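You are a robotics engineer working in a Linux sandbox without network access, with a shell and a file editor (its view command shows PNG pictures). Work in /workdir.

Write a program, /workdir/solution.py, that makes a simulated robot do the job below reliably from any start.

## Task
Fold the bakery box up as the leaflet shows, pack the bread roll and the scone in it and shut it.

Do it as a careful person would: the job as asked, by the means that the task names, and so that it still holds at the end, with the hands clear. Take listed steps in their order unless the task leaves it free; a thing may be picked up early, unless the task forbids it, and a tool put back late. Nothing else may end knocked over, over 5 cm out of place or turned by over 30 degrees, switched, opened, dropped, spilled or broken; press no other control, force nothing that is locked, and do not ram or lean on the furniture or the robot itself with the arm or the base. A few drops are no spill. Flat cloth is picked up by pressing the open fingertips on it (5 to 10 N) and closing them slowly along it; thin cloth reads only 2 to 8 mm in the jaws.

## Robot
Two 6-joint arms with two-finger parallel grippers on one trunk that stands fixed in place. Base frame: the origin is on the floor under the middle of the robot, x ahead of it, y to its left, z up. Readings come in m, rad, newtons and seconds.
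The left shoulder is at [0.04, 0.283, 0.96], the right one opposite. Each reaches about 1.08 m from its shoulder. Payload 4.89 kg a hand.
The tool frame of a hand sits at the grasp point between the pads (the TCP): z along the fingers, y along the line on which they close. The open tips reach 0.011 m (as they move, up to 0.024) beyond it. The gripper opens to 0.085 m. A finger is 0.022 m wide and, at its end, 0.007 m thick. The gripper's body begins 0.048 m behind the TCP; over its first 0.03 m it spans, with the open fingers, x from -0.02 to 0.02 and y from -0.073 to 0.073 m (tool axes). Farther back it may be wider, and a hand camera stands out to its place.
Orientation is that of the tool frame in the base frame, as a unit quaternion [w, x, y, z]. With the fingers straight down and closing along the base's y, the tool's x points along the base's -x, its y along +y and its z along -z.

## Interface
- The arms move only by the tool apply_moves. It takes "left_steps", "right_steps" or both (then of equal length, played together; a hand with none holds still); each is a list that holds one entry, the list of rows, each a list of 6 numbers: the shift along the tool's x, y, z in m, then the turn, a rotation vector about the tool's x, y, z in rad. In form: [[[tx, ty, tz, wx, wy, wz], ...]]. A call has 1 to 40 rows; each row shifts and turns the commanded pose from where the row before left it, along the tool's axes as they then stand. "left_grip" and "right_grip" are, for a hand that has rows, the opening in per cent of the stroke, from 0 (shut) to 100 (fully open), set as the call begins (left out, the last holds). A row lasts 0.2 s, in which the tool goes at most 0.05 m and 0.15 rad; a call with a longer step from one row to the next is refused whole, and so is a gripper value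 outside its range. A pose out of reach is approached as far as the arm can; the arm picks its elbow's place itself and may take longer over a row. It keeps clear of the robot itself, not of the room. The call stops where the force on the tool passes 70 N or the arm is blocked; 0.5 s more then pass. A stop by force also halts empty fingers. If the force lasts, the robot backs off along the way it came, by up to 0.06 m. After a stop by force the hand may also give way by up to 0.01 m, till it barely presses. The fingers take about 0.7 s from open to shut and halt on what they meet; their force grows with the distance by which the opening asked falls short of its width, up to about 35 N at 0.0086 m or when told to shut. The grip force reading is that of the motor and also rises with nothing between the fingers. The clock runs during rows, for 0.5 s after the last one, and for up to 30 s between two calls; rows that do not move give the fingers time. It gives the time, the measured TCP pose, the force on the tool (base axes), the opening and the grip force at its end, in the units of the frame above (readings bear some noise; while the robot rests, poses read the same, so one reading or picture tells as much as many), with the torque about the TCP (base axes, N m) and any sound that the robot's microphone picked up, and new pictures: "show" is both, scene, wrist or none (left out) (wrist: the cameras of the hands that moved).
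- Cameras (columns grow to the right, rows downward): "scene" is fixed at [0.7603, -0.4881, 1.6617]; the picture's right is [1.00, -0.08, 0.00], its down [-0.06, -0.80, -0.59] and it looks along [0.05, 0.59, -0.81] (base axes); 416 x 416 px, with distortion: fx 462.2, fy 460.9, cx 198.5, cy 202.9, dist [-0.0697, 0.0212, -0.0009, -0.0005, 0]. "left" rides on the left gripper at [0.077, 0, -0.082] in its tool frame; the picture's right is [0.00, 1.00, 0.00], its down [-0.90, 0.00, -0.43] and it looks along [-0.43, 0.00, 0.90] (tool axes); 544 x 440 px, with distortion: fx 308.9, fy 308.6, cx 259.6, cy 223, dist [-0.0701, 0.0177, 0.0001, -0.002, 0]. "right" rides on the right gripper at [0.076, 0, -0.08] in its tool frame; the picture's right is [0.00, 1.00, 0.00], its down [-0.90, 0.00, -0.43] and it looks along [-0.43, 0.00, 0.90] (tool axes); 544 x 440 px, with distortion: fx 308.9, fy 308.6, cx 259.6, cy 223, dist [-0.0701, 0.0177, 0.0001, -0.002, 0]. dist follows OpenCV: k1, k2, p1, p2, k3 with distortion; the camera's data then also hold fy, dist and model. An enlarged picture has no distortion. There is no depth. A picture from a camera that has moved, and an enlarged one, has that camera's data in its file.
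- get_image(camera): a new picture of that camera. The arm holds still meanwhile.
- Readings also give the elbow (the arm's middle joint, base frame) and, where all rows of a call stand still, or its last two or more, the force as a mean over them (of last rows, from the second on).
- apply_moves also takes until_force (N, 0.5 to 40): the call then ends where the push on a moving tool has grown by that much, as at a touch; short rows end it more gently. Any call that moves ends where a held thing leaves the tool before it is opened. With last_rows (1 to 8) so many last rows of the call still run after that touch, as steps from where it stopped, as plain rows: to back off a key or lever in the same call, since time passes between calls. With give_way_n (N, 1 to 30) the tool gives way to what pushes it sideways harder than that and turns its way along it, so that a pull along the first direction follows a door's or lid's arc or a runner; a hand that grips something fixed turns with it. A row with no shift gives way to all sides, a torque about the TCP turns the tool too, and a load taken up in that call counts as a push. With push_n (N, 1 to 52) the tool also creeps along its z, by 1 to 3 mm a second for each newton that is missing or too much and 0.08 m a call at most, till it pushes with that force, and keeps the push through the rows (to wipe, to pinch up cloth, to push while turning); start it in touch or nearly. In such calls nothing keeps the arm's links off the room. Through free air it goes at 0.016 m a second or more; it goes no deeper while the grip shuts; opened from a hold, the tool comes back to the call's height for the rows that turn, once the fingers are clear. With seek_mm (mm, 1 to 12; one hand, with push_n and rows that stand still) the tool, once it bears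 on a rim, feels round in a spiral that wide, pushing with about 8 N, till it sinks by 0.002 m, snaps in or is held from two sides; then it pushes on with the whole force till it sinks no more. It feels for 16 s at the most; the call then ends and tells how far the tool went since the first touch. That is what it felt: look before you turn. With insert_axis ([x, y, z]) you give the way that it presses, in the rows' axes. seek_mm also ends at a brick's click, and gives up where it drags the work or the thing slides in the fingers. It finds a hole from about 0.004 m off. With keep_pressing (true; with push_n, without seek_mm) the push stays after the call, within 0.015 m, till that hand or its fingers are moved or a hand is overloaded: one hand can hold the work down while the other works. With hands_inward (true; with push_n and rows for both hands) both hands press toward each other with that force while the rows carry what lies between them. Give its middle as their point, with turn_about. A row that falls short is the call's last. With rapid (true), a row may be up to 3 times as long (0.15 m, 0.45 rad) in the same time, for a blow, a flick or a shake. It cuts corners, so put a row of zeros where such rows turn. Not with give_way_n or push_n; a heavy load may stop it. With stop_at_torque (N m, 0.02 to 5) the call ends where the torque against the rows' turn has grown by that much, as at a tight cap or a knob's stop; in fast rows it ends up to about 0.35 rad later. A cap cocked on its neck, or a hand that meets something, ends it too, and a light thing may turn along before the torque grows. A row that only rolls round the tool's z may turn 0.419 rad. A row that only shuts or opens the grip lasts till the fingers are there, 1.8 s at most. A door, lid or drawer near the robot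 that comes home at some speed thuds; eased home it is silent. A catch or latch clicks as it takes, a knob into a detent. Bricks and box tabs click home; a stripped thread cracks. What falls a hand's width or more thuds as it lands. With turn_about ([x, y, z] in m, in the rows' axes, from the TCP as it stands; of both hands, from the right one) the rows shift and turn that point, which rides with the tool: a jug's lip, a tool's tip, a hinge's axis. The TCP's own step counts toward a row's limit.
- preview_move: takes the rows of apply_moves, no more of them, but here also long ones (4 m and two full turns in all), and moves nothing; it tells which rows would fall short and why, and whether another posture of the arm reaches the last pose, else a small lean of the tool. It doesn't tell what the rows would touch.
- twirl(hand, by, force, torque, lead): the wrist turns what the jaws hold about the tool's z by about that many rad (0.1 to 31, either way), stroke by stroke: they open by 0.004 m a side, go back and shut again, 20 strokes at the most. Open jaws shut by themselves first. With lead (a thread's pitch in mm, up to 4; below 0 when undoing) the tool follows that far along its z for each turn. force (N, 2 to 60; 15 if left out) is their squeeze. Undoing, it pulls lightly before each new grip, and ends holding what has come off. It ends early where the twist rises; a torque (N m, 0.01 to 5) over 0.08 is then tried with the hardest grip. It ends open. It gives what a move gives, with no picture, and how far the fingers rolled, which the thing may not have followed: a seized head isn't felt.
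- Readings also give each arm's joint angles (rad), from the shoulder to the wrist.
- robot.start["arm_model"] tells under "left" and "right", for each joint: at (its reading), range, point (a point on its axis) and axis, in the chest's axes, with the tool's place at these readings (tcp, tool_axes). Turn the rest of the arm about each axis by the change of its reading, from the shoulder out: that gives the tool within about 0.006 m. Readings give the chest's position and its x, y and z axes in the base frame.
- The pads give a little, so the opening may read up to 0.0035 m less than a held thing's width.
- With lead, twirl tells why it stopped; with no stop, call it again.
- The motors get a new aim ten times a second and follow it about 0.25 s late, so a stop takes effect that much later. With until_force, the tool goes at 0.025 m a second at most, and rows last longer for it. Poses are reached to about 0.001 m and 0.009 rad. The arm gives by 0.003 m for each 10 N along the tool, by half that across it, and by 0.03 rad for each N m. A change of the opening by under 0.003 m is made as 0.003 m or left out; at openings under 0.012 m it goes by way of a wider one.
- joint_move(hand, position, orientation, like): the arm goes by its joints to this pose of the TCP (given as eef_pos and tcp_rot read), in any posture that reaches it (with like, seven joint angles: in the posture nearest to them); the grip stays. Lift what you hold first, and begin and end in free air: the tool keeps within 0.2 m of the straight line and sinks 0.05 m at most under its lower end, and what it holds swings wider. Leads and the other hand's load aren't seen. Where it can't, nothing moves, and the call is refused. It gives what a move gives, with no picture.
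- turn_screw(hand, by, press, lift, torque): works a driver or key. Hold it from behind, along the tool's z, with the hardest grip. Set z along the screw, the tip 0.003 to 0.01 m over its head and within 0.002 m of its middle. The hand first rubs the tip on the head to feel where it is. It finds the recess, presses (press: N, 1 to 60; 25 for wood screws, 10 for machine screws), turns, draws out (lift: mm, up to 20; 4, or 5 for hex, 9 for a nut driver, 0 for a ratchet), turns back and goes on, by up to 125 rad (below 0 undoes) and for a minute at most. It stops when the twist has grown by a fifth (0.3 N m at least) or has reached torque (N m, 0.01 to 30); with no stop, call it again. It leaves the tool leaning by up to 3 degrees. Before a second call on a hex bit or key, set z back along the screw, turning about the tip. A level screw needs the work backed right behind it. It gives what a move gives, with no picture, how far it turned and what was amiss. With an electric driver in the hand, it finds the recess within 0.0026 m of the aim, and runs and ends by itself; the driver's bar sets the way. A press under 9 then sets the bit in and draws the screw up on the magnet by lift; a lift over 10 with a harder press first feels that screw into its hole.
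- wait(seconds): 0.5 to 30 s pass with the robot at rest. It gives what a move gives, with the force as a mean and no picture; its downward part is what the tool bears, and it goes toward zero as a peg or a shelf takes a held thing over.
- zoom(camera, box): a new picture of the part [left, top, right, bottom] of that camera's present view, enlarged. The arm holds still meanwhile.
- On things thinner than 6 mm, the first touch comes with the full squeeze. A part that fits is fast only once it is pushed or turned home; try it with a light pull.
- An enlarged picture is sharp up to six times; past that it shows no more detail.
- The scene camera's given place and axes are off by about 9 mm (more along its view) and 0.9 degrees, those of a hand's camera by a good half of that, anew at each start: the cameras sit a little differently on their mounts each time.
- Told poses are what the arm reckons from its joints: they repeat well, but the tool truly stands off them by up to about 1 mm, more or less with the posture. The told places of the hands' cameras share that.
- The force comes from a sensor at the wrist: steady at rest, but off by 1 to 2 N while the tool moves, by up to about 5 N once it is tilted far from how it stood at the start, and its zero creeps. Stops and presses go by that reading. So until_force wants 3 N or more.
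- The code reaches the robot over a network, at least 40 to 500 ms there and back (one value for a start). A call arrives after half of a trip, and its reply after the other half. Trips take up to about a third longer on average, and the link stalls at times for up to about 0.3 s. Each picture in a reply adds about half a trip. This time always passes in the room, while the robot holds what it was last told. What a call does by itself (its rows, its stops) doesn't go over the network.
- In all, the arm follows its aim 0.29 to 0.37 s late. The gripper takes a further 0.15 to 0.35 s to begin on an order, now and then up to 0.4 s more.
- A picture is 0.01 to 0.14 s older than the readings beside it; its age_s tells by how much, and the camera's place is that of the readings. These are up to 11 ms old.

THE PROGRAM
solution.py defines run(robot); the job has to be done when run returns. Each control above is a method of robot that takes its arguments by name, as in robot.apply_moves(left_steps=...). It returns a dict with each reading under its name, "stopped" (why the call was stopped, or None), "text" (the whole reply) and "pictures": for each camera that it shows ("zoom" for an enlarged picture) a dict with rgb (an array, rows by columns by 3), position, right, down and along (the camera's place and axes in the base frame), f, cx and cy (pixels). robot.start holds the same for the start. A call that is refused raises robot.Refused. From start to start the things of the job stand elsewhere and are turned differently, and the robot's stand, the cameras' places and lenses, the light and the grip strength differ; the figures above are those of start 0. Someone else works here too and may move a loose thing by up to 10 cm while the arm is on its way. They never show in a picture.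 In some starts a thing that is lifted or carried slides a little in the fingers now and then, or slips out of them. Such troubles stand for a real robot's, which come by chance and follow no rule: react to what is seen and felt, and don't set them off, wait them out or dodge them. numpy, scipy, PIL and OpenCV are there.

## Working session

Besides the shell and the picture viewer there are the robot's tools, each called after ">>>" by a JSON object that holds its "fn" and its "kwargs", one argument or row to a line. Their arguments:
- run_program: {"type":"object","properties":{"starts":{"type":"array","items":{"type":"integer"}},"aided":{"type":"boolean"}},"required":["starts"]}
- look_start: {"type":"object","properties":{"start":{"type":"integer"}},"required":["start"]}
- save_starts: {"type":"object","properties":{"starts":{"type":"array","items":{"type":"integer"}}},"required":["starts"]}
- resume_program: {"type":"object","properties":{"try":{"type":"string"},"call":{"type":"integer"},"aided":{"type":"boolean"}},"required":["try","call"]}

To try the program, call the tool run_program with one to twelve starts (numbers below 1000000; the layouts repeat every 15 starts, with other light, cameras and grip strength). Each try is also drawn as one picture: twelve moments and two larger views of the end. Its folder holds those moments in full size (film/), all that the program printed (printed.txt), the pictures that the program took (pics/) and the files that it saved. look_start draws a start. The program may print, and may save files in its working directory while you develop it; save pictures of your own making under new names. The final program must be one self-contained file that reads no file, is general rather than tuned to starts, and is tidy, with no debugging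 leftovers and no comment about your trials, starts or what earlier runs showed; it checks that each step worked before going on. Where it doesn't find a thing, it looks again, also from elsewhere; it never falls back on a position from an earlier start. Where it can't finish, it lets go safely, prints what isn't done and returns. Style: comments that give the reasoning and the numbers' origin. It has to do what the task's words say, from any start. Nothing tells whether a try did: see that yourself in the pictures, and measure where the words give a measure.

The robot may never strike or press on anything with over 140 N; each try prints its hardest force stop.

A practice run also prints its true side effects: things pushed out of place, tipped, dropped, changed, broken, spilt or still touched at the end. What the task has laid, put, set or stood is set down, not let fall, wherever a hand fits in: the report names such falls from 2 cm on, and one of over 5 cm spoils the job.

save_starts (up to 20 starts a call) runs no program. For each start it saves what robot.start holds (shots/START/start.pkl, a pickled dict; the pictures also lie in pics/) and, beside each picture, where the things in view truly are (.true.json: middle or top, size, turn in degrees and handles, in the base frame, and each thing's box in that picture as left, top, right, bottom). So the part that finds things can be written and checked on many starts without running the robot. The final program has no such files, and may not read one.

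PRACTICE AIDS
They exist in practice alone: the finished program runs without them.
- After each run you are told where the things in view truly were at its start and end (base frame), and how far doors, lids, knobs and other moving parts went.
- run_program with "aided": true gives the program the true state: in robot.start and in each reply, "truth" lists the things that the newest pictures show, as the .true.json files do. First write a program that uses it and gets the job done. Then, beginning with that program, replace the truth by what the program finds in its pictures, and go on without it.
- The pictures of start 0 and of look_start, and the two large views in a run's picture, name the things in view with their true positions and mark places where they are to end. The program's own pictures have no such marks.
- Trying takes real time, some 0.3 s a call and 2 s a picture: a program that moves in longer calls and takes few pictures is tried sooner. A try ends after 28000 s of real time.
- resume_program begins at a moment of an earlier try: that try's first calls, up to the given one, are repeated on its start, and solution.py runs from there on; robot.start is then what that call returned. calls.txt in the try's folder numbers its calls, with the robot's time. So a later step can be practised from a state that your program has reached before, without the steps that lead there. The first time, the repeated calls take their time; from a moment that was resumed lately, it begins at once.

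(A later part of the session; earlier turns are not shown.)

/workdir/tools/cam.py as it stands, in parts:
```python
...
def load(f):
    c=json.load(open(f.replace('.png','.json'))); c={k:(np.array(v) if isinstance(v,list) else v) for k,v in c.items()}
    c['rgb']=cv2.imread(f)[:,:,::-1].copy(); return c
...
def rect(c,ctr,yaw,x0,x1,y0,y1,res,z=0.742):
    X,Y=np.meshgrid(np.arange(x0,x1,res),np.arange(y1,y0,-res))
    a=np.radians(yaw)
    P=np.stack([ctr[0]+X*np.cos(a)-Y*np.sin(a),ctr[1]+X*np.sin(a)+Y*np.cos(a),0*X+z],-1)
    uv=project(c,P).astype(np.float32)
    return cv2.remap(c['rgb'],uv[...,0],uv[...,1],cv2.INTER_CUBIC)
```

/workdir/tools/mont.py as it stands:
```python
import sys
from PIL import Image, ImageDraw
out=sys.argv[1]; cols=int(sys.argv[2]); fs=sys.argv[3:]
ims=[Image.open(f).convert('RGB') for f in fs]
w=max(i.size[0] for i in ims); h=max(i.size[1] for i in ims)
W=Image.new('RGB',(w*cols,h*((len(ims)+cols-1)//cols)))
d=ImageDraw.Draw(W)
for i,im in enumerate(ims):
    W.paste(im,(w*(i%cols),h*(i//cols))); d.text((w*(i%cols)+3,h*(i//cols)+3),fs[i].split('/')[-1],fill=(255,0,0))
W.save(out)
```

>>> {"fn": "run_program", "kwargs": {
  "starts": [0,1,2,3,4,5,6,7],
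  "aided": true
}}

```text
start 0: the program crashed; ended at 8 s after 6 calls; force stops 0; side effects: none; picture: runs/035_start0/film.png
truly, at the start (base frame, m): bakery box middle [0.77, 0.078, 0.741], turned -53.0 degrees; bread roll middle [1.024, -0.138, 0.768], turned 108.0 degrees; bakery box inside top [0.773, 0.08, 0.742], turned -53.0 degrees; scone middle [0.994, -0.047, 0.768], turned 108.0 degrees; bakery box left inner wall middle [0.67, 0.21, 0.741], turned to -0.0 degrees (shut 90.0, open 0.0); bakery box left wall top middle [0.687, 0.187, 0.741], turned to -0.0 degrees (shut 90.0, open 0.0); bakery box left front ear middle [0.648, 0.112, 0.741], turned to -0.0 degrees (shut 90.0, open 0.0); bakery box left outer wall middle [0.705, 0.164, 0.741], turned to -0.0 degrees (shut 90.0, open 0.0); bakery box left back ear middle [0.77, 0.204, 0.741], turned to 0.0 degrees (shut 90.0, open 0.0); bakery box front wall middle [0.708, 0.031, 0.741], turned to 0.0 degrees (shut 90.0, open 0.0); bakery box right front ear middle [0.77, -0.048, 0.741], turned to -0.0 degrees (shut 90.0, open 0.0); bakery box left lid wing middle [0.839, 0.246, 0.741], turned to 0.0 degrees (shut 90.0, open 0.0); bakery box back wall middle [0.832, 0.125, 0.741], turned to -0.0 degrees (shut 90.0, open 0.0); bakery box right outer wall middle [0.835, -0.008, 0.741], turned to -0.0 degrees (shut 90.0, open 0.0); bakery box right wall top middle [0.853, -0.032, 0.741], turned to -0.0 degrees (shut 90.0, open 0.0); bakery box lid middle [0.893, 0.171, 0.741], turned to -0.0 degrees (shut 90.0, open 0.0)
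truly, at the end (base frame, m): bakery box middle [0.77, 0.078, 0.741], turned -53.0 degrees; bread roll middle [1.024, -0.138, 0.768], turned 108.0 degrees; bakery box inside top [0.773, 0.08, 0.742], turned -53.0 degrees; scone middle [0.994, -0.047, 0.768], turned 108.0 degrees; bakery box left inner wall middle [0.67, 0.21, 0.741], turned to -0.0 degrees (shut 90.0, open 0.0)
truly, parts that move: bakery box left inner wall turns from 90 (shut) to 0 (open) degrees: -0 at the start, -0 to -0 on the way, -0 at the end; bakery box left wall top turns from 90 (shut) to 0 (open) degrees: -0 at the start, -0 to -0 on the way, -0 at the end; bakery box left front ear turns from 90 (shut) to 0 (open) degrees: -0 at the start, -0 to -0 on the way, -0 at the end; bakery box left outer wall turns from 90 (shut) to 0 (open) degrees: -0 at the start, -0 to -0 on the way, -0 at the end; bakery box left back ear turns from 90 (shut) to 0 (open) degrees: 0 at the start, 0 to 0 on the way, 0 at the end; bakery box front wall turns from 90 (shut) to 0 (open) degrees: 0 at the start, 0 to 0 on the way, 0 at the end; bakery box right front ear turns from 90 (shut) to 0 (open) degrees: -0 at the start, -0 to -0 on the way, -0 at the end; bakery box left lid wing turns from 90 (shut) to 0 (open) degrees: 0 at the start, 0 to 0 on the way, 0 at the end
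   key taken 
wide -1 ['position', 'right', 'down', 'along', 'f', 'cx', 'cy', 'fy', 'dist', 'model', 'age_s', 'rgb'] [11. 40.  0. 30. 46. 85. 10.]
wide 1 ['position', 'right', 'down', 'along', 'f', 'cx', 'cy', 'fy', 'dist', 'model', 'age_s', 'rgb'] [-1. 41.  0. 30. 45. 91. -1.]
   travel: bad ik 1 [ 0.201  1.955  0.035 -1.152  1.116  0.254] 891.7455326103004
   key right hand out of reach, approached as far as the arm can row 2 (row 2: joint 3 at its end (1 is at the shoulder); short by 0.02 m and 0.1
   OFF 1 441.7 0.11 ['right hand out of reach, approached as far as the arm can: row 2 (row 2: joint 3 at its end (1 is at the shoulder); short by 0.02 m and 0.122 rad)']
off

start 1: the program crashed; ended at 8 s after 6 calls; force stops 0; side effects: none; picture: runs/035_start1/film.png
truly, at the start (base frame, m): bakery box middle [0.695, 0.02, 0.741], turned -72.0 degrees; bread roll middle [0.788, -0.329, 0.768], turned 14.0 degrees; bakery box inside top [0.698, 0.021, 0.742], turned -72.0 degrees; scone middle [0.881, -0.305, 0.768], turned 14.0 degrees; bakery box left front ear middle [0.591, 0.091, 0.741], turned to -0.0 degrees (shut 90.0, open 0.0); bakery box left inner wall middle [0.642, 0.177, 0.741], turned to -0.0 degrees (shut 90.0, open 0.0); bakery box left wall top middle [0.651, 0.15, 0.741], turned to -0.0 degrees (shut 90.0, open 0.0); bakery box left outer wall middle [0.661, 0.122, 0.741], turned to -0.0 degrees (shut 90.0, open 0.0); bakery box front wall middle [0.621, -0.005, 0.741], turned to 0.0 degrees (shut 90.0, open 0.0); bakery box left back ear middle [0.735, 0.139, 0.741], turned to 0.0 degrees (shut 90.0, open 0.0); bakery box back wall middle [0.769, 0.044, 0.741], turned to -0.0 degrees (shut 90.0, open 0.0); bakery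 box right front ear middle [0.654, -0.1, 0.741], turned to -0.0 degrees (shut 90.0, open 0.0); bakery box left lid wing middle [0.814, 0.157, 0.741], turned to 0.0 degrees (shut 90.0, open 0.0); bakery box right outer wall middle [0.729, -0.083, 0.741], turned to -0.0 degrees (shut 90.0, open 0.0); bakery box lid middle [0.842, 0.068, 0.741], turned to -0.0 degrees (shut 90.0, open 0.0); bakery box right wall top middle [0.738, -0.111, 0.741], turned to -0.0 degrees (shut 90.0, open 0.0)
truly, at the end (base frame, m): bakery box middle [0.695, 0.02, 0.741], turned -72.0 degrees; bread roll middle [0.788, -0.329, 0.768], turned 14.0 degrees; bakery box inside top [0.698, 0.021, 0.742], turned -72.0 degrees; scone middle [0.881, -0.305, 0.768], turned 14.0 degrees; cooling board middle [0.834, -0.317, 0.745], turned -76.0 degrees; bakery box right inner wall middle [0.747, -0.138, 0.741], turned to -0.0 degrees (shut 90.0, open 0.0); bakery box left inner wall middle [0.642, 0.177, 0.741], turned to -0.0 degrees (shut 90.0, open 0.0); bakery box right wall top middle [0.738, -0.111, 0.741], turned to -0.0 degrees (shut 90.0, open 0.0); bakery box right front ear middle [0.654, -0.1, 0.741], turned to -0.0 degrees (shut 90.0, open 0.0)
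truly, parts that move: bakery box left front ear turns from 90 (shut) to 0 (open) degrees: -0 at the start, -0 to -0 on the way, -0 at the end; bakery box left inner wall turns from 90 (shut) to 0 (open) degrees: -0 at the start, -0 to -0 on the way, -0 at the end; bakery box left wall top turns from 90 (shut) to 0 (open) degrees: -0 at the start, -0 to -0 on the way, -0 at the end; bakery box left outer wall turns from 90 (shut) to 0 (open) degrees: -0 at the start, -0 to -0 on the way, -0 at the end; bakery box front wall turns from 90 (shut) to 0 (open) degrees: 0 at the start, 0 to 0 on the way, 0 at the end; bakery box left back ear turns from 90 (shut) to 0 (open) degrees: 0 at the start, 0 to 0 on the way, 0 at the end; bakery box back wall turns from 90 (shut) to 0 (open) degrees: -0 at the start, -0 to -0 on the way, -0 at the end; bakery box right front ear turns from 90 (shut) to 0 (open) degrees: -0 at the start, -0 to -0 on the way, -0 at the end
   key taken 
wide -1 ['position', 'right', 'down', 'along', 'f', 'cx', 'cy', 'fy', 'dist', 'model', 'age_s', 'rgb'] [11. 41.  0. 30. 45. 85. 10.]
wide 1 ['position', 'right', 'down', 'along', 'f', 'cx', 'cy', 'fy', 'dist', 'model', 'age_s', 'rgb'] [-1. 40.  0. 30. 45. 90. -1.]
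   travel: bad ik 1 [ 0.2    1.955  0.035 -1.152  1.22   0.312] 867.0816136217275
   key right hand out of reach, approached as far as the arm can row 2 (row 2: joint 3 at its end (1 is at the shoulder); short by 0.015 m and 0.
   OFF 1 353.8 0.117 ['right hand out of reach, approached as far as the arm can: row 2 (row 2: joint 3 at its end (1 is at the shoulder); short by 0.015 m and 0.105 rad)']
off

start 2: the program crashed; ended at 9 s after 6 calls; force stops 0; side effects: none; picture: runs/035_start2/film.png
truly, at the start (base frame, m): bakery box middle [0.682, -0.011, 0.741], turned -67.0 degrees; bread roll middle [0.763, -0.317, 0.768], turned -79.0 degrees; bakery box inside top [0.686, -0.009, 0.742], turned -67.0 degrees; scone middle [0.782, -0.411, 0.768], turned -79.0 degrees; cooling board middle [0.772, -0.364, 0.745], turned -169.0 degrees; bakery box left front ear middle [0.573, 0.053, 0.741], turned to -0.0 degrees (shut 90.0, open 0.0); bakery box left outer wall middle [0.64, 0.089, 0.741], turned to -0.0 degrees (shut 90.0, open 0.0); bakery box left wall top middle [0.629, 0.116, 0.741], turned to -0.0 degrees (shut 90.0, open 0.0); bakery box front wall middle [0.61, -0.04, 0.741], turned to 0.0 degrees (shut 90.0, open 0.0); bakery box left inner wall middle [0.618, 0.143, 0.741], turned to -0.0 degrees (shut 90.0, open 0.0); bakery box left back ear middle [0.714, 0.112, 0.741], turned to 0.0 degrees (shut 90.0, open 0.0); bakery box back wall middle [0.754, 0.019, 0.741], turned to -0.0 degrees (shut 90.0, open 0.0); bakery box right front ear middle [0.65, -0.133, 0.741], turned to -0.0 degrees (shut 90.0, open 0.0); bakery box right inner wall middle [0.745, -0.164, 0.741], turned to -0.0 degrees (shut 90.0, open 0.0);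 bakery box right outer wall middle [0.723, -0.11, 0.741], turned to -0.0 degrees (shut 90.0, open 0.0); bakery box right wall top middle [0.735, -0.137, 0.741], turned to -0.0 degrees (shut 90.0, open 0.0)
truly, at the end (base frame, m): bakery box middle [0.682, -0.011, 0.741], turned -67.0 degrees; bread roll middle [0.763, -0.317, 0.768], turned -79.0 degrees; bakery box inside top [0.686, -0.009, 0.742], turned -67.0 degrees; scone middle [0.782, -0.411, 0.768], turned -79.0 degrees; cooling board middle [0.772, -0.364, 0.745], turned -169.0 degrees; bakery box right inner wall middle [0.745, -0.164, 0.741], turned to -0.0 degrees (shut 90.0, open 0.0); bakery box right wall top middle [0.735, -0.137, 0.741], turned to -0.0 degrees (shut 90.0, open 0.0); bakery box right front ear middle [0.65, -0.133, 0.741], turned to -0.0 degrees (shut 90.0, open 0.0); bakery box right outer wall middle [0.723, -0.11, 0.741], turned to -0.0 degrees (shut 90.0, open 0.0)
truly, parts that move: bakery box left front ear turns from 90 (shut) to 0 (open) degrees: -0 at the start, -0 to -0 on the way, -0 at the end; bakery box left outer wall turns from 90 (shut) to 0 (open) degrees: -0 at the start, -0 to -0 on the way, -0 at the end; bakery box left wall top turns from 90 (shut) to 0 (open) degrees: -0 at the start, -0 to -0 on the way, -0 at the end; bakery box front wall turns from 90 (shut) to 0 (open) degrees: 0 at the start, 0 to 0 on the way, 0 at the end; bakery box left inner wall turns from 90 (shut) to 0 (open) degrees: -0 at the start, -0 to -0 on the way, -0 at the end; bakery box left back ear turns from 90 (shut) to 0 (open) degrees: 0 at the start, 0 to 0 on the way, 0 at the end; bakery box back wall turns from 90 (shut) to 0 (open) degrees: -0 at the start, -0 to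 -0 on the way, -0 at the end; bakery box right front ear turns from 90 (shut) to 0 (open) degrees: -0 at the start, -0 to -0 on the way, -0 at the end
   key taken 
wide -1 ['position', 'right', 'down', 'along', 'f', 'cx', 'cy', 'fy', 'dist', 'model', 'age_s', 'rgb'] [11. 41.  0. 30. 45. 85. 10.]
wide 1 ['position', 'right', 'down', 'along', 'f', 'cx', 'cy', 'fy', 'dist', 'model', 'age_s', 'rgb'] [-1. 40.  0. 30. 45. 90. -1.]
   travel: bad ik 1 [ 0.194  1.955  0.035 -1.152  1.262  0.317] 860.7984815406367
   key right hand out of reach, approached as far as the arm can row 2 (row 2: joint 3 at its end (1 is at the shoulder); short by 0.013 m and 0.
   OFF 1 324.7 0.123 ['right hand out of reach, approached as far as the arm can: row 2 (row 2: joint 3 at its end (1 is at the shoulder); short by 0.013 m and 0.105 rad)']
off

start 3: the program crashed; ended at 9 s after 6 calls; force stops 0; side effects: none; picture: runs/035_start3/film.png
truly, at the start (base frame, m): bakery box middle [0.724, -0.034, 0.741], turned -98.0 degrees; bread roll middle [0.803, -0.273, 0.768], turned -51.0 degrees; bakery box inside top [0.728, -0.035, 0.742], turned -98.0 degrees; scone middle [0.863, -0.347, 0.768], turned -51.0 degrees; bakery box left front ear middle [0.662, 0.076, 0.741], turned to -0.0 degrees (shut 90.0, open 0.0); bakery box left wall top middle [0.743, 0.102, 0.741], turned to -0.0 degrees (shut 90.0, open 0.0); bakery box left inner wall middle [0.747, 0.13, 0.741], turned to -0.0 degrees (shut 90.0, open 0.0); bakery box left outer wall middle [0.739, 0.073, 0.741], turned to -0.0 degrees (shut 90.0, open 0.0); bakery box front wall middle [0.647, -0.023, 0.741], turned to 0.0 degrees (shut 90.0, open 0.0); bakery box left back ear middle [0.814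, 0.055, 0.741], turned to 0.0 degrees (shut 90.0, open 0.0); bakery box right front ear middle [0.635, -0.123, 0.741], turned to -0.0 degrees (shut 90.0, open 0.0); bakery box right inner wall middle [0.702, -0.198, 0.741], turned to -0.0 degrees (shut 90.0, open 0.0); bakery box back wall middle [0.802, -0.045, 0.741], turned to -0.0 degrees (shut 90.0, open 0.0); bakery box right wall top middle [0.705, -0.17, 0.741], turned to -0.0 degrees (shut 90.0, open 0.0); bakery box right outer wall middle [0.709, -0.141, 0.741], turned to -0.0 degrees (shut 90.0, open 0.0); bakery box left lid wing middle [0.892, 0.036, 0.741], turned to 0.0 degrees (shut 90.0, open 0.0)
truly, at the end (base frame, m): bakery box middle [0.724, -0.034, 0.741], turned -98.0 degrees; bread roll middle [0.803, -0.273, 0.768], turned -51.0 degrees; bakery box inside top [0.728, -0.035, 0.742], turned -98.0 degrees; scone middle [0.863, -0.347, 0.768], turned -51.0 degrees; bakery box right inner wall middle [0.702, -0.198, 0.741], turned to -0.0 degrees (shut 90.0, open 0.0); bakery box right wall top middle [0.705, -0.17, 0.741], turned to -0.0 degrees (shut 90.0, open 0.0); cooling board middle [0.833, -0.31, 0.745], turned -141.0 degrees; bakery box right outer wall middle [0.709, -0.141, 0.741], turned to -0.0 degrees (shut 90.0, open 0.0); bakery box right back ear middle [0.786, -0.144, 0.741], turned to 0.0 degrees (shut 90.0, open 0.0); bakery box right front ear middle [0.635, -0.123, 0.741], turned to -0.0 degrees (shut 90.0, open 0.0)
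truly, parts that move: bakery box left front ear turns from 90 (shut) to 0 (open) degrees: -0 at the start, -0 to -0 on the way, -0 at the end; bakery box left wall top turns from 90 (shut) to 0 (open) degrees: -0 at the start, -0 to -0 on the way, -0 at the end; bakery box left inner wall turns from 90 (shut) to 0 (open) degrees: -0 at the start, -0 to -0 on the way, -0 at the end; bakery box left outer wall turns from 90 (shut) to 0 (open) degrees: -0 at the start, -0 to -0 on the way, -0 at the end; bakery box front wall turns from 90 (shut) to 0 (open) degrees: 0 at the start, 0 to 0 on the way, 0 at the end; bakery box left back ear turns from 90 (shut) to 0 (open) degrees: 0 at the start, 0 to 0 on the way, 0 at the end; bakery box right front ear turns from 90 (shut) to 0 (open) degrees: -0 at the start, -0 to -0 on the way, -0 at the end; bakery box right inner wall turns from 90 (shut) to 0 (open) degrees: -0 at the start, -0 to -0 on the way, -0 at the end
   key taken 
wide -1 ['position', 'right', 'down', 'along', 'f', 'cx', 'cy', 'fy', 'dist', 'model', 'age_s', 'rgb'] [11. 41.  0. 29. 45. 85. 10.]
wide 1 ['position', 'right', 'down', 'along', 'f', 'cx', 'cy', 'fy', 'dist', 'model', 'age_s', 'rgb'] [-1. 41.  0. 30. 45. 91. -1.]
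   travel: bad ik 1 [ 0.127  1.955  0.035 -1.152  1.289  0.248] 861.7301998896645
   key right hand out of reach, approached as far as the arm can row 2 (row 2: joint 3 at its end (1 is at the shoulder); short by 0.013 m and 0.
   OFF 1 302.9 0.114 ['right hand out of reach, approached as far as the arm can: row 2 (row 2: joint 3 at its end (1 is at the shoulder); short by 0.013 m and 0.105 rad)']
off

start 4: the program crashed; ended at 9 s after 6 calls; force stops 0; side effects: none; picture: runs/035_start4/film.png
truly, at the start (base frame, m): bakery box middle [0.765, 0.135, 0.741], turned -48.0 degrees; bread roll middle [1.013, -0.089, 0.768], turned 114.0 degrees; bakery box inside top [0.768, 0.137, 0.742], turned -48.0 degrees; scone middle [0.974, -0.001, 0.77], turned 114.0 degrees; bakery box left inner wall middle [0.653, 0.257, 0.741], turned to 0.0 degrees (shut 90.0, open 0.0); bakery box left wall top middle [0.672, 0.236, 0.741], turned to 0.0 degrees (shut 90.0, open 0.0); bakery box left back ear middle [0.754, 0.26, 0.741], turned to 0.0 degrees (shut 90.0, open 0.0); bakery box left outer wall middle [0.692, 0.215, 0.741], turned to -0.0 degrees (shut 90.0, open 0.0); bakery box left lid wing middle [0.818, 0.308, 0.741], turned to -0.0 degrees (shut 90.0, open 0.0); bakery box left front ear middle [0.641, 0.158, 0.741], turned to -0.0 degrees (shut 90.0, open 0.0); bakery box back wall middle [0.822, 0.187, 0.741], turned to 0.1 degrees (shut 90.0, open 0.0); bakery box lid middle [0.879, 0.239, 0.741], turned to 0.0 degrees (shut 90.0, open 0.0); bakery box front wall middle [0.707, 0.082, 0.741], turned to -0.0 degrees (shut 90.0, open 0.0); bakery box tuck flap middle [0.934, 0.288, 0.741], turned to -0.0 degrees (shut 90.0, open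 0.0); bakery box right back ear middle [0.889, 0.112, 0.741], turned to 0.0 degrees (shut 90.0, open 0.0); bakery box right front ear middle [0.776, 0.009, 0.741], turned to -0.0 degrees (shut 90.0, open 0.0)
truly, at the end (base frame, m): bakery box middle [0.765, 0.135, 0.741], turned -48.0 degrees; bread roll middle [1.013, -0.089, 0.768], turned 114.0 degrees; bakery box inside top [0.768, 0.137, 0.742], turned -48.0 degrees; scone middle [0.974, -0.001, 0.77], turned 114.0 degrees; bakery box left inner wall middle [0.653, 0.257, 0.741], turned to 0.0 degrees (shut 90.0, open 0.0); bakery box left wall top middle [0.672, 0.236, 0.741], turned to 0.0 degrees (shut 90.0, open 0.0); bakery box left outer wall middle [0.692, 0.215, 0.741], turned to -0.0 degrees (shut 90.0, open 0.0)
truly, parts that move: bakery box left inner wall turns from 90 (shut) to 0 (open) degrees: 0 at the start, 0 to 0 on the way, 0 at the end; bakery box left wall top turns from 90 (shut) to 0 (open) degrees: 0 at the start, 0 to 0 on the way, 0 at the end; bakery box left back ear turns from 90 (shut) to 0 (open) degrees: 0 at the start, 0 to 0 on the way, 0 at the end; bakery box left outer wall turns from 90 (shut) to 0 (open) degrees: -0 at the start, -0 to -0 on the way, -0 at the end; bakery box left lid wing turns from 90 (shut) to 0 (open) degrees: -0 at the start, -0 to -0 on the way, -0 at the end; bakery box left front ear turns from 90 (shut) to 0 (open) degrees: -0 at the start, -0 to -0 on the way, -0 at the end; bakery box back wall turns from 90 (shut) to 0 (open) degrees: 0.1 at the start, 0.1 to 0.1 on the way, 0.1 at the end; bakery box lid turns from 90 (shut) to 0 (open) degrees: 0 at the start, 0 to 0 on the way, 0 at the end
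   key taken 
wide -1 ['position', 'right', 'down', 'along', 'f', 'cx', 'cy', 'fy', 'dist', 'model', 'age_s', 'rgb'] [11. 41.  0. 30. 45. 85. 10.]
wide 1 ['position', 'right', 'down', 'along', 'f', 'cx', 'cy', 'fy', 'dist', 'model', 'age_s', 'rgb'] [-1. 41.  0. 30. 45. 91. -1.]
   travel: bad ik 1 [ 0.24   1.955  0.035 -1.152  1.054  0.267] 901.1735499436427
   key right hand out of reach, approached as far as the arm can row 2 (row 2: joint 3 at its end (1 is at the shoulder); short by 0.022 m and 0.
   OFF 1 491.2 0.111 ['right hand out of reach, approached as far as the arm can: row 2 (row 2: joint 3 at its end (1 is at the shoulder); short by 0.022 m and 0.122 rad)']
off

start 5: the program crashed; ended at 8 s after 6 calls; force stops 0; side effects: none; picture: runs/035_start5/film.png
truly, at the start (base frame, m): bakery box middle [0.674, -0.026, 0.741], turned -5.0 degrees; bread roll middle [0.802, -0.372, 0.768], turned 139.0 degrees; bakery box inside top [0.674, -0.022, 0.742], turned -5.0 degrees; scone middle [0.73, -0.309, 0.768], turned 139.0 degrees; bakery box left lid wing middle [0.596, 0.138, 0.741], turned to 0.0 degrees (shut 90.0, open 0.0); bakery box lid middle [0.687, 0.129, 0.741], turned to -0.0 degrees (shut 90.0, open 0.0); bakery box left back ear middle [0.581, 0.059, 0.741], turned to 0.0 degrees (shut 90.0, open 0.0); bakery box tuck flap middle [0.694, 0.202, 0.741], turned to -0.0 degrees (shut 90.0, open 0.0); bakery box back wall middle [0.681, 0.052, 0.741], turned to -0.0 degrees (shut 90.0, open 0.0); bakery box right lid wing middle [0.78, 0.122, 0.741], turned to 0.0 degrees (shut 90.0, open 0.0); bakery box left outer wall middle [0.566, -0.016, 0.741], turned to -0.0 degrees (shut 90.0, open 0.0); bakery box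 left wall top middle [0.537, -0.014, 0.741], turned to -0.0 degrees (shut 90.0, open 0.0); bakery box right back ear middle [0.781, 0.042, 0.741], turned to 0.0 degrees (shut 90.0, open 0.0); bakery box left inner wall middle [0.509, -0.011, 0.741], turned to -0.0 degrees (shut 90.0, open 0.0); bakery box right outer wall middle [0.782, -0.035, 0.741], turned to -0.0 degrees (shut 90.0, open 0.0); bakery box left front ear middle [0.567, -0.093, 0.741], turned to -0.0 degrees (shut 90.0, open 0.0)
truly, at the end (base frame, m): bakery box middle [0.674, -0.026, 0.741], turned -5.0 degrees; bread roll middle [0.802, -0.372, 0.768], turned 139.0 degrees; bakery box inside top [0.674, -0.022, 0.742], turned -5.0 degrees; scone middle [0.73, -0.309, 0.768], turned 139.0 degrees; cooling board middle [0.766, -0.34, 0.745], turned 49.0 degrees; bakery box front wall middle [0.667, -0.103, 0.741], turned to 0.0 degrees (shut 90.0, open 0.0); bakery box right front ear middle [0.768, -0.11, 0.741], turned to -0.0 degrees (shut 90.0, open 0.0); bakery box tuck flap middle [0.694, 0.202, 0.741], turned to -0.0 degrees (shut 90.0, open 0.0)
truly, parts that move: bakery box left lid wing turns from 90 (shut) to 0 (open) degrees: 0 at the start, 0 to 0 on the way, 0 at the end; bakery box lid turns from 90 (shut) to 0 (open) degrees: -0 at the start, -0 to -0 on the way, -0 at the end; bakery box left back ear turns from 90 (shut) to 0 (open) degrees: 0 at the start, 0 to 0 on the way, 0 at the end; bakery box tuck flap turns from 90 (shut) to 0 (open) degrees: -0 at the start, -0 to -0 on the way, -0 at the end; bakery box back wall turns from 90 (shut) to 0 (open) degrees: -0 at the start, -0 to -0 on the way, -0 at the end; bakery box right lid wing turns from 90 (shut) to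 0 (open) degrees: 0 at the start, 0 to 0 on the way, 0 at the end; bakery box left outer wall turns from 90 (shut) to 0 (open) degrees: -0 at the start, -0 to -0 on the way, -0 at the end; bakery box left wall top turns from 90 (shut) to 0 (open) degrees: -0 at the start, -0 to -0 on the way, -0 at the end
   key taken 
wide -1 ['position', 'right', 'down', 'along', 'f', 'cx', 'cy', 'fy', 'dist', 'model', 'age_s', 'rgb'] [11. 41.  0. 29. 45. 85. 10.]
wide 1 ['position', 'right', 'down', 'along', 'f', 'cx', 'cy', 'fy', 'dist', 'model', 'age_s', 'rgb'] [-1. 41.  0. 30. 45. 91. -1.]
   travel: bad ik 1 [ 0.252  1.955  0.035 -1.152  1.298  0.378] 855.5031178883091
   key right hand out of reach, approached as far as the arm can row 2 (row 2: joint 3 at its end (1 is at the shoulder); short by 0.012 m and 0.
   OFF 1 325.3 0.127 ['right hand out of reach, approached as far as the arm can: row 2 (row 2: joint 3 at its end (1 is at the shoulder); short by 0.012 m and 0.087 rad)']
off

start 6: the program crashed; ended at 8 s after 6 calls; force stops 0; side effects: none; picture: runs/035_start6/film.png
truly, at the start (base frame, m): bakery box middle [0.688, -0.063, 0.741], turned -89.0 degrees; bread roll middle [0.7, -0.312, 0.769], turned -24.0 degrees; bakery box inside top [0.692, -0.063, 0.742], turned -89.0 degrees; scone middle [0.788, -0.351, 0.769], turned -24.0 degrees; bakery box left front ear middle [0.609, 0.035, 0.741], turned to -0.0 degrees (shut 90.0, open 0.0); cooling board middle [0.744, -0.331, 0.746], turned -114.0 degrees; bakery box front wall middle [0.611, -0.065, 0.741], turned to 0.0 degrees (shut 90.0, open 0.0); bakery box left outer wall middle [0.686, 0.045, 0.741], turned to -0.0 degrees (shut 90.0, open 0.0); bakery box left wall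 top middle [0.685, 0.074, 0.741], turned to 0.0 degrees (shut 90.0, open 0.0); bakery box left inner wall middle [0.684, 0.102, 0.741], turned to 0.0 degrees (shut 90.0, open 0.0); bakery box right inner wall middle [0.692, -0.229, 0.741], turned to -0.1 degrees (shut 90.0, open 0.0); bakery box right wall top middle [0.692, -0.201, 0.741], turned to -0.1 degrees (shut 90.0, open 0.0); bakery box right front ear middle [0.614, -0.166, 0.741], turned to -0.0 degrees (shut 90.0, open 0.0); bakery box left back ear middle [0.762, 0.039, 0.741], turned to 0.0 degrees (shut 90.0, open 0.0); bakery box right outer wall middle [0.691, -0.171, 0.741], turned to 0.1 degrees (shut 90.0, open 0.0); bakery box back wall middle [0.766, -0.061, 0.741], turned to -0.0 degrees (shut 90.0, open 0.0)
truly, at the end (base frame, m): bakery box middle [0.688, -0.063, 0.741], turned -89.0 degrees; bread roll middle [0.7, -0.312, 0.769], turned -24.0 degrees; bakery box inside top [0.692, -0.063, 0.742], turned -89.0 degrees; scone middle [0.788, -0.351, 0.769], turned -24.0 degrees; cooling board middle [0.744, -0.331, 0.746], turned -114.0 degrees; bakery box right inner wall middle [0.692, -0.229, 0.741], turned to -0.1 degrees (shut 90.0, open 0.0); bakery box right wall top middle [0.692, -0.201, 0.741], turned to -0.1 degrees (shut 90.0, open 0.0); bakery box right outer wall middle [0.691, -0.171, 0.741], turned to 0.1 degrees (shut 90.0, open 0.0); bakery box right back ear middle [0.767, -0.162, 0.741], turned to -0.0 degrees (shut 90.0, open 0.0); bakery box right front ear middle [0.614, -0.166, 0.741], turned to -0.0 degrees (shut 90.0, open 0.0)
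truly, parts that move: bakery box left front ear turns from 90 (shut) to 0 (open) degrees: -0 at the start, -0 to -0 on the way, -0 at the end; bakery box front wall turns from 90 (shut) to 0 (open) degrees: 0 at the start, 0 to 0 on the way, 0 at the end; bakery box left outer wall turns from 90 (shut) to 0 (open) degrees: -0 at the start, -0 to -0 on the way, -0 at the end; bakery box left wall top turns from 90 (shut) to 0 (open) degrees: 0 at the start, 0 to 0 on the way, 0 at the end; bakery box left inner wall turns from 90 (shut) to 0 (open) degrees: 0 at the start, 0 to 0 on the way, 0 at the end; bakery box right inner wall turns from 90 (shut) to 0 (open) degrees: -0.1 at the start, -0.1 to -0.1 on the way, -0.1 at the end; bakery box right wall top turns from 90 (shut) to 0 (open) degrees: -0.1 at the start, -0.1 to -0.1 on the way, -0.1 at the end; bakery box right front ear turns from 90 (shut) to 0 (open) degrees: -0 at the start, -0 to -0 on the way, -0 at the end
   key taken 
wide -1 ['position', 'right', 'down', 'along', 'f', 'cx', 'cy', 'fy', 'dist', 'model', 'age_s', 'rgb'] [11. 40.  0. 30. 46. 85. 10.]
wide 1 ['position', 'right', 'down', 'along', 'f', 'cx', 'cy', 'fy', 'dist', 'model', 'age_s', 'rgb'] [-1. 40.  0. 30. 45. 90. -1.]
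   travel: bad ik 1 [ 0.136  1.955  0.035 -1.152  1.337  0.269] 852.873999765126
   key right hand out of reach, approached as far as the arm can row 2 (row 2: joint 3 at its end (1 is at the shoulder); short by 0.011 m and 0.
   OFF 1 270.0 0.121 ['right hand out of reach, approached as far as the arm can: row 2 (row 2: joint 3 at its end (1 is at the shoulder); short by 0.011 m and 0.105 rad)']
off

start 7: the program crashed; ended at 9 s after 6 calls; force stops 0; side effects: none; picture: runs/035_start7/film.png
truly, at the start (base frame, m): bakery box middle [0.755, 0.079, 0.741], turned -86.0 degrees; bread roll middle [0.792, -0.356, 0.768], turned 179.0 degrees; bakery box inside top [0.759, 0.079, 0.742], turned -86.0 degrees; scone middle [0.696, -0.355, 0.768], turned 179.0 degrees; bakery box left front ear middle [0.671, 0.173, 0.741], turned to -0.0 degrees (shut 90.0, open 0.0); bakery box front wall middle [0.677, 0.073, 0.741], turned to 0.0 degrees (shut 90.0, open 0.0); bakery box left outer wall middle [0.746, 0.187, 0.741], turned to -0.0 degrees (shut 90.0, open 0.0); cooling board middle [0.744, -0.356, 0.745], turned 89.0 degrees; bakery box left wall top middle [0.744, 0.216, 0.741], turned to -0.0 degrees (shut 90.0, open 0.0); bakery box left inner wall middle [0.742, 0.244, 0.741], turned to -0.0 degrees (shut 90.0, open 0.0); bakery box right front ear middle [0.686, -0.027, 0.741], turned to -0.0 degrees (shut 90.0, open 0.0); bakery box left back ear middle [0.823, 0.185, 0.741], turned to 0.0 degrees (shut 90.0, open 0.0); bakery box back wall middle [0.833, 0.085, 0.741], turned to -0.0 degrees (shut 90.0, open 0.0); bakery box right outer wall middle [0.763, -0.029, 0.741], turned to -0.0 degrees (shut 90.0, open 0.0); bakery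 box right wall top middle [0.765, -0.058, 0.741], turned to -0.0 degrees (shut 90.0, open 0.0); bakery box right back ear middle [0.838, -0.015, 0.741], turned to 0.0 degrees (shut 90.0, open 0.0)
truly, at the end (base frame, m): bakery box middle [0.755, 0.079, 0.741], turned -86.0 degrees; bread roll middle [0.792, -0.356, 0.768], turned 179.0 degrees; bakery box inside top [0.759, 0.079, 0.742], turned -86.0 degrees; scone middle [0.696, -0.355, 0.768], turned 179.0 degrees; cooling board middle [0.744, -0.356, 0.745], turned 89.0 degrees
truly, parts that move: bakery box left front ear turns from 90 (shut) to 0 (open) degrees: -0 at the start, -0 to -0 on the way, -0 at the end; bakery box front wall turns from 90 (shut) to 0 (open) degrees: 0 at the start, 0 to 0 on the way, 0 at the end; bakery box left outer wall turns from 90 (shut) to 0 (open) degrees: -0 at the start, -0 to -0 on the way, -0 at the end; bakery box left wall top turns from 90 (shut) to 0 (open) degrees: -0 at the start, -0 to -0 on the way, -0 at the end; bakery box left inner wall turns from 90 (shut) to 0 (open) degrees: -0 at the start, -0 to -0 on the way, -0 at the end; bakery box right front ear turns from 90 (shut) to 0 (open) degrees: -0 at the start, -0 to -0 on the way, -0 at the end; bakery box left back ear turns from 90 (shut) to 0 (open) degrees: 0 at the start, 0 to 0 on the way, 0 at the end; bakery box back wall turns from 90 (shut) to 0 (open) degrees: -0 at the start, -0 to -0 on the way, -0 at the end
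   key taken 
wide -1 ['position', 'right', 'down', 'along', 'f', 'cx', 'cy', 'fy', 'dist', 'model', 'age_s', 'rgb'] [11. 41.  0. 30. 45. 85. 10.]
wide 1 ['position', 'right', 'down', 'along', 'f', 'cx', 'cy', 'fy', 'dist', 'model', 'age_s', 'rgb'] [-1. 41.  0. 30. 45. 91. -1.]
   travel: bad ik 1 [ 0.189  1.955  0.035 -1.152  1.144  0.253] 886.0199494662561
   key right hand out of reach, approached as far as the arm can row 2 (row 2: joint 3 at its end (1 is at the shoulder); short by 0.019 m and 0.
   OFF 1 418.0 0.11 ['right hand out of reach, approached as far as the arm can: row 2 (row 2: joint 3 at its end (1 is at the shoulder); short by 0.019 m and 0.122 rad)']
off
```

```bash
cd /workdir; ls runs/035_start0/pics; python3 tools/mont.py pics/m.png 4 $(for i in 0 1 3 5; do ls runs/035_start$i/pics/*_left.png | tail -1;  ls runs/035_start$i/pics/*_right.png | tail -1; done); python3 -c "
import pickle,numpy as np
s=pickle.load(open('shots/0/start.pkl','rb')); print(np.degrees(s['arm_model']['right']['range']).round(), np.degrees(s['arm_model']['left']['range']).round(), s['arm_model']['right']['point'], s['arm_model']['right']['axis']); print(s.keys())"
```

```text
000_left.json
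000_left.png
000_right.json
000_right.png
000_scene.json
000_scene.png
003_left.json
003_left.png
004_right.json
004_right.png
[[-170.  170.]
 [ -95.  112.]
 [   0.    0.]
 [   2.  164.]
 [ -66.  273.]
 [-170.  170.]
 [-175.  175.]] [[-170.  170.]
 [ -95.  112.]
 [   0.    0.]
 [   2.  164.]
 [ -66.  273.]
 [-170.  170.]
 [-175.  175.]] [[0.06, -0.42, 0.0], [0.026, -0.2863, 0.0], [0.026, -0.2863, 0.0], [0.1163, -0.3985, 0.4208], [0.4717, -0.3082, 0.2821], [0.4404, -0.1851, 0.2821], [0.5374, -0.1603, 0.1822]] [[0.0, 0.0, 1.0], [-0.2463, 0.9692, 0.0], [0.0, 0.0, 0.0], [-0.2463, 0.9692, 0.0], [0.2463, -0.9692, 0.0], [-0.9692, -0.2463, -0.0005], [0.0003, 0.001, -1.0]]
dict_keys(['stopped', 'text', 'time_s', 'left_eef_pos', 'left_tcp_rot', 'left_contact_force', 'left_ft_torque', 'left_gripper_width', 'left_finger_force', 'left_joint angles', 'left_elbow', 'right_eef_pos', 'right_tcp_rot', 'right_contact_force', 'right_ft_torque', 'right_gripper_width', 'right_finger_force', 'right_joint angles', 'right_elbow', 'chest position', 'chest axes', 'pictures', 'arm_model'])
```

View /workdir/pics/m.png

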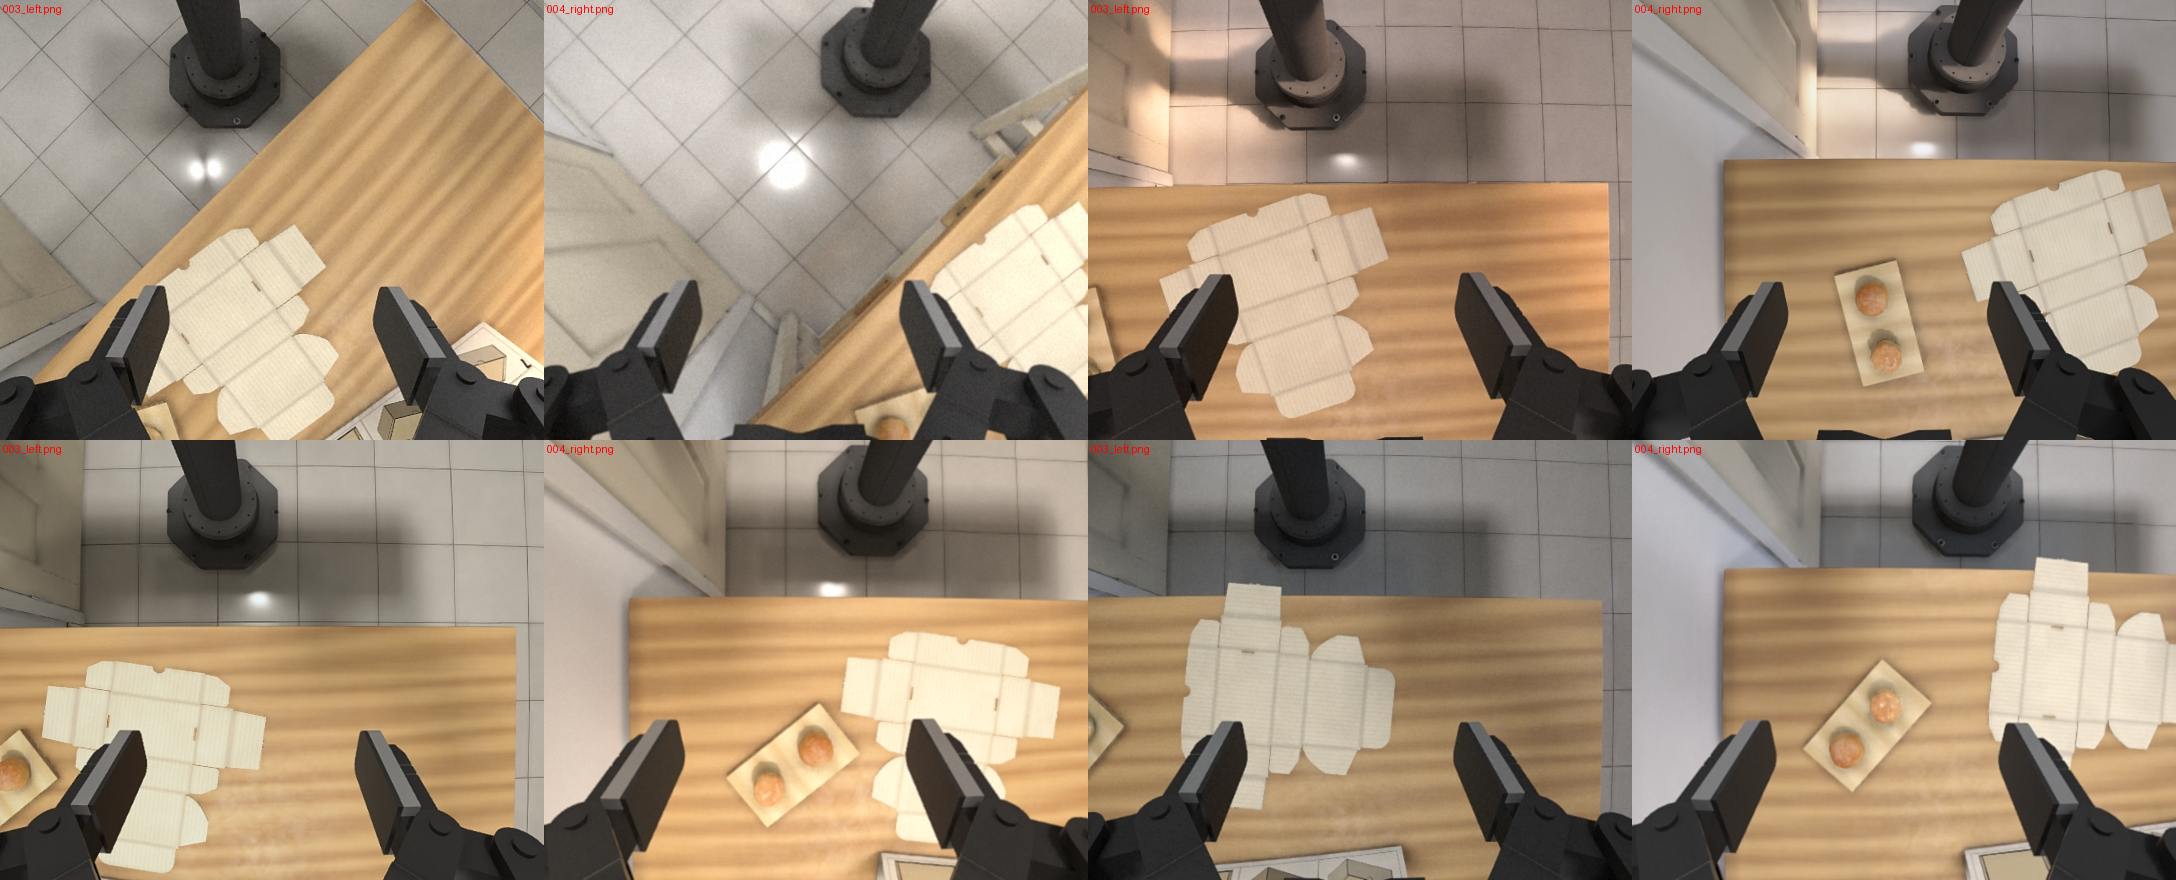

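```bash
cd /workdir; grep -n -E "cmd|lifted|down|packed|roll|scone" runs/030_start14/printed.txt | head -40; cat runs/035_start0/pics/003_left.json; cat > tools/rectall.py <<'E'
import sys,glob; sys.path.insert(0,'tools'); from cam import *
ims=[]
for s in range(15):
    fs=sorted(glob.glob(f'runs/035_start{s}/pics/00[34]_*.png')) or [f'shots/{s}/pics/000_scene.png']
    acc=np.zeros((300,400,3),np.uint8)
    for f in fs:
        c=load(f); im=rect(c,(0,0),-90,-0.8,0.8,0.2,1.4,0.004,0.74)[:300,:400]
        m=(im.max(2)>acc.max(2)); acc[m]=im[m]
    for x in np.arange(0.2,1.41,0.2): cv2.line(acc,(0,int((1.4-x)/0.004)),(400,int((1.4-x)/0.004)),(0,0,255),1)
    for y in np.arange(-0.8,0.81,0.2): cv2.line(acc,(int((0.8-y)/0.004),0),(int((0.8-y)/0.004),300),(0,0,255),1)
    cv2.putText(acc,str(s),(5,20),0,0.7,(255,0,0),2); ims.append(acc[:,:,::-1])
cv2.imwrite('pics/m.png',np.vstack([np.hstack(ims[i:i+5]) for i in range(0,15,5)]))
E
python3 tools/rectall.py
```

```text
5:  cmd 66.0 w 66.0 f 0.0 [-0.163 -0.413 -0.48 ]
6:  cmd 62.9 w 63.1 f 0.1 [-0.183 -0.423 -0.45 ]
7:  cmd 59.8 w 60.0 f 0.1 [-0.162 -0.443 -0.49 ]
8:  cmd 56.7 w 56.9 f 0.1 [-0.143 -0.423 -0.5  ]
9:  cmd 53.6 w 54.0 f 0.1 [-0.193 -0.423 -0.48 ]
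10:  cmd 50.5 w 51.6 f 1.0 [-0.096 -0.202  0.   ]
11:  cmd 47.4 w 48.8 f 1.4 [ 0.507 -0.391 -0.1  ]
12:lifted [ 0.164 -0.217 -0.82 ] 48.800000000000004 1.0 [0.68, -0.282, 0.858]
13:down R[-28 15 13] F[0.2 -0.1 0.8] w49.2 | B89 F89 lbe89 lfe89 lid-16 liw89 llw1 low90 lwt91 rbe89 rfe89 riw91 row90 rwt89 | box -1 1 1 y0 t0
14:bread roll [-29.257  14.492  20.   ]
15:packed R[-28 14 114] F[0.6 -0.6 -0.3] w51.6 | B89 F89 lbe89 lfe89 lid-16 liw89 llw1 low90 lwt91 rbe89 rfe89 riw91 row90 rwt89 | box -1 1 1 y0 t0
16:  cmd 61.0 w 61.6 f 0.1 [ 0.652 -0.099 -0.39 ]
17:  cmd 57.9 w 57.6 f 0.0 [ 0.642 -0.089 -0.35 ]
18:  cmd 54.8 w 54.4 f 0.1 [ 0.641 -0.059 -0.36 ]
19:  cmd 51.7 w 52.0 f 0.8 [ 0.612 -0.089 -0.35 ]
20:  cmd 48.6 w 49.6 f 1.2 [-0.198 -0.103 -0.9  ]
21:  cmd 45.5 w 46.8 f 1.1 [ 0.105 -0.298 -0.8  ]
22:  cmd 42.4 w 42.8 f 2.6 [ 0.509 -0.491  0.5  ]
23:lifted [ 0.092 -0.088 -1.33 ] 42.8 1.8 [0.679, -0.378, 0.858]
24:down R[31 -4 14] F[0.2 -0.3 -0.6] w42.8 | B89 F89 lbe89 lfe89 lid-17 liw89 llw1 low90 lwt91 rbe89 rfe89 riw91 row90 rwt89 | box 110 106 1 y-9 t0
25:scone [31.1   -5.458 18.   ]
26:packed R[31 -5 115] F[0.7 -0.3 -1.1] w49.6 | B89 F89 lbe89 lfe89 lid-17 liw89 llw1 low90 lwt91 rbe89 rfe89 riw91 row90 rwt89 | box 110 106 1 y-9 t0
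27:== saved packed t=436.2
{"position": [0.6201, 0.1497, 1.2592], "right": [-0.0017, 1.0, 0.0018], "down": [1.0, 0.0017, 0.0012], "along": [0.0012, 0.0018, -1.0], "f": 308.9, "cx": 259.6, "cy": 223.0, "fy": 308.6, "dist": [-0.0701, 0.0177, 0.0001, -0.002, 0], "model": "radial", "age_s": 0.069}
```

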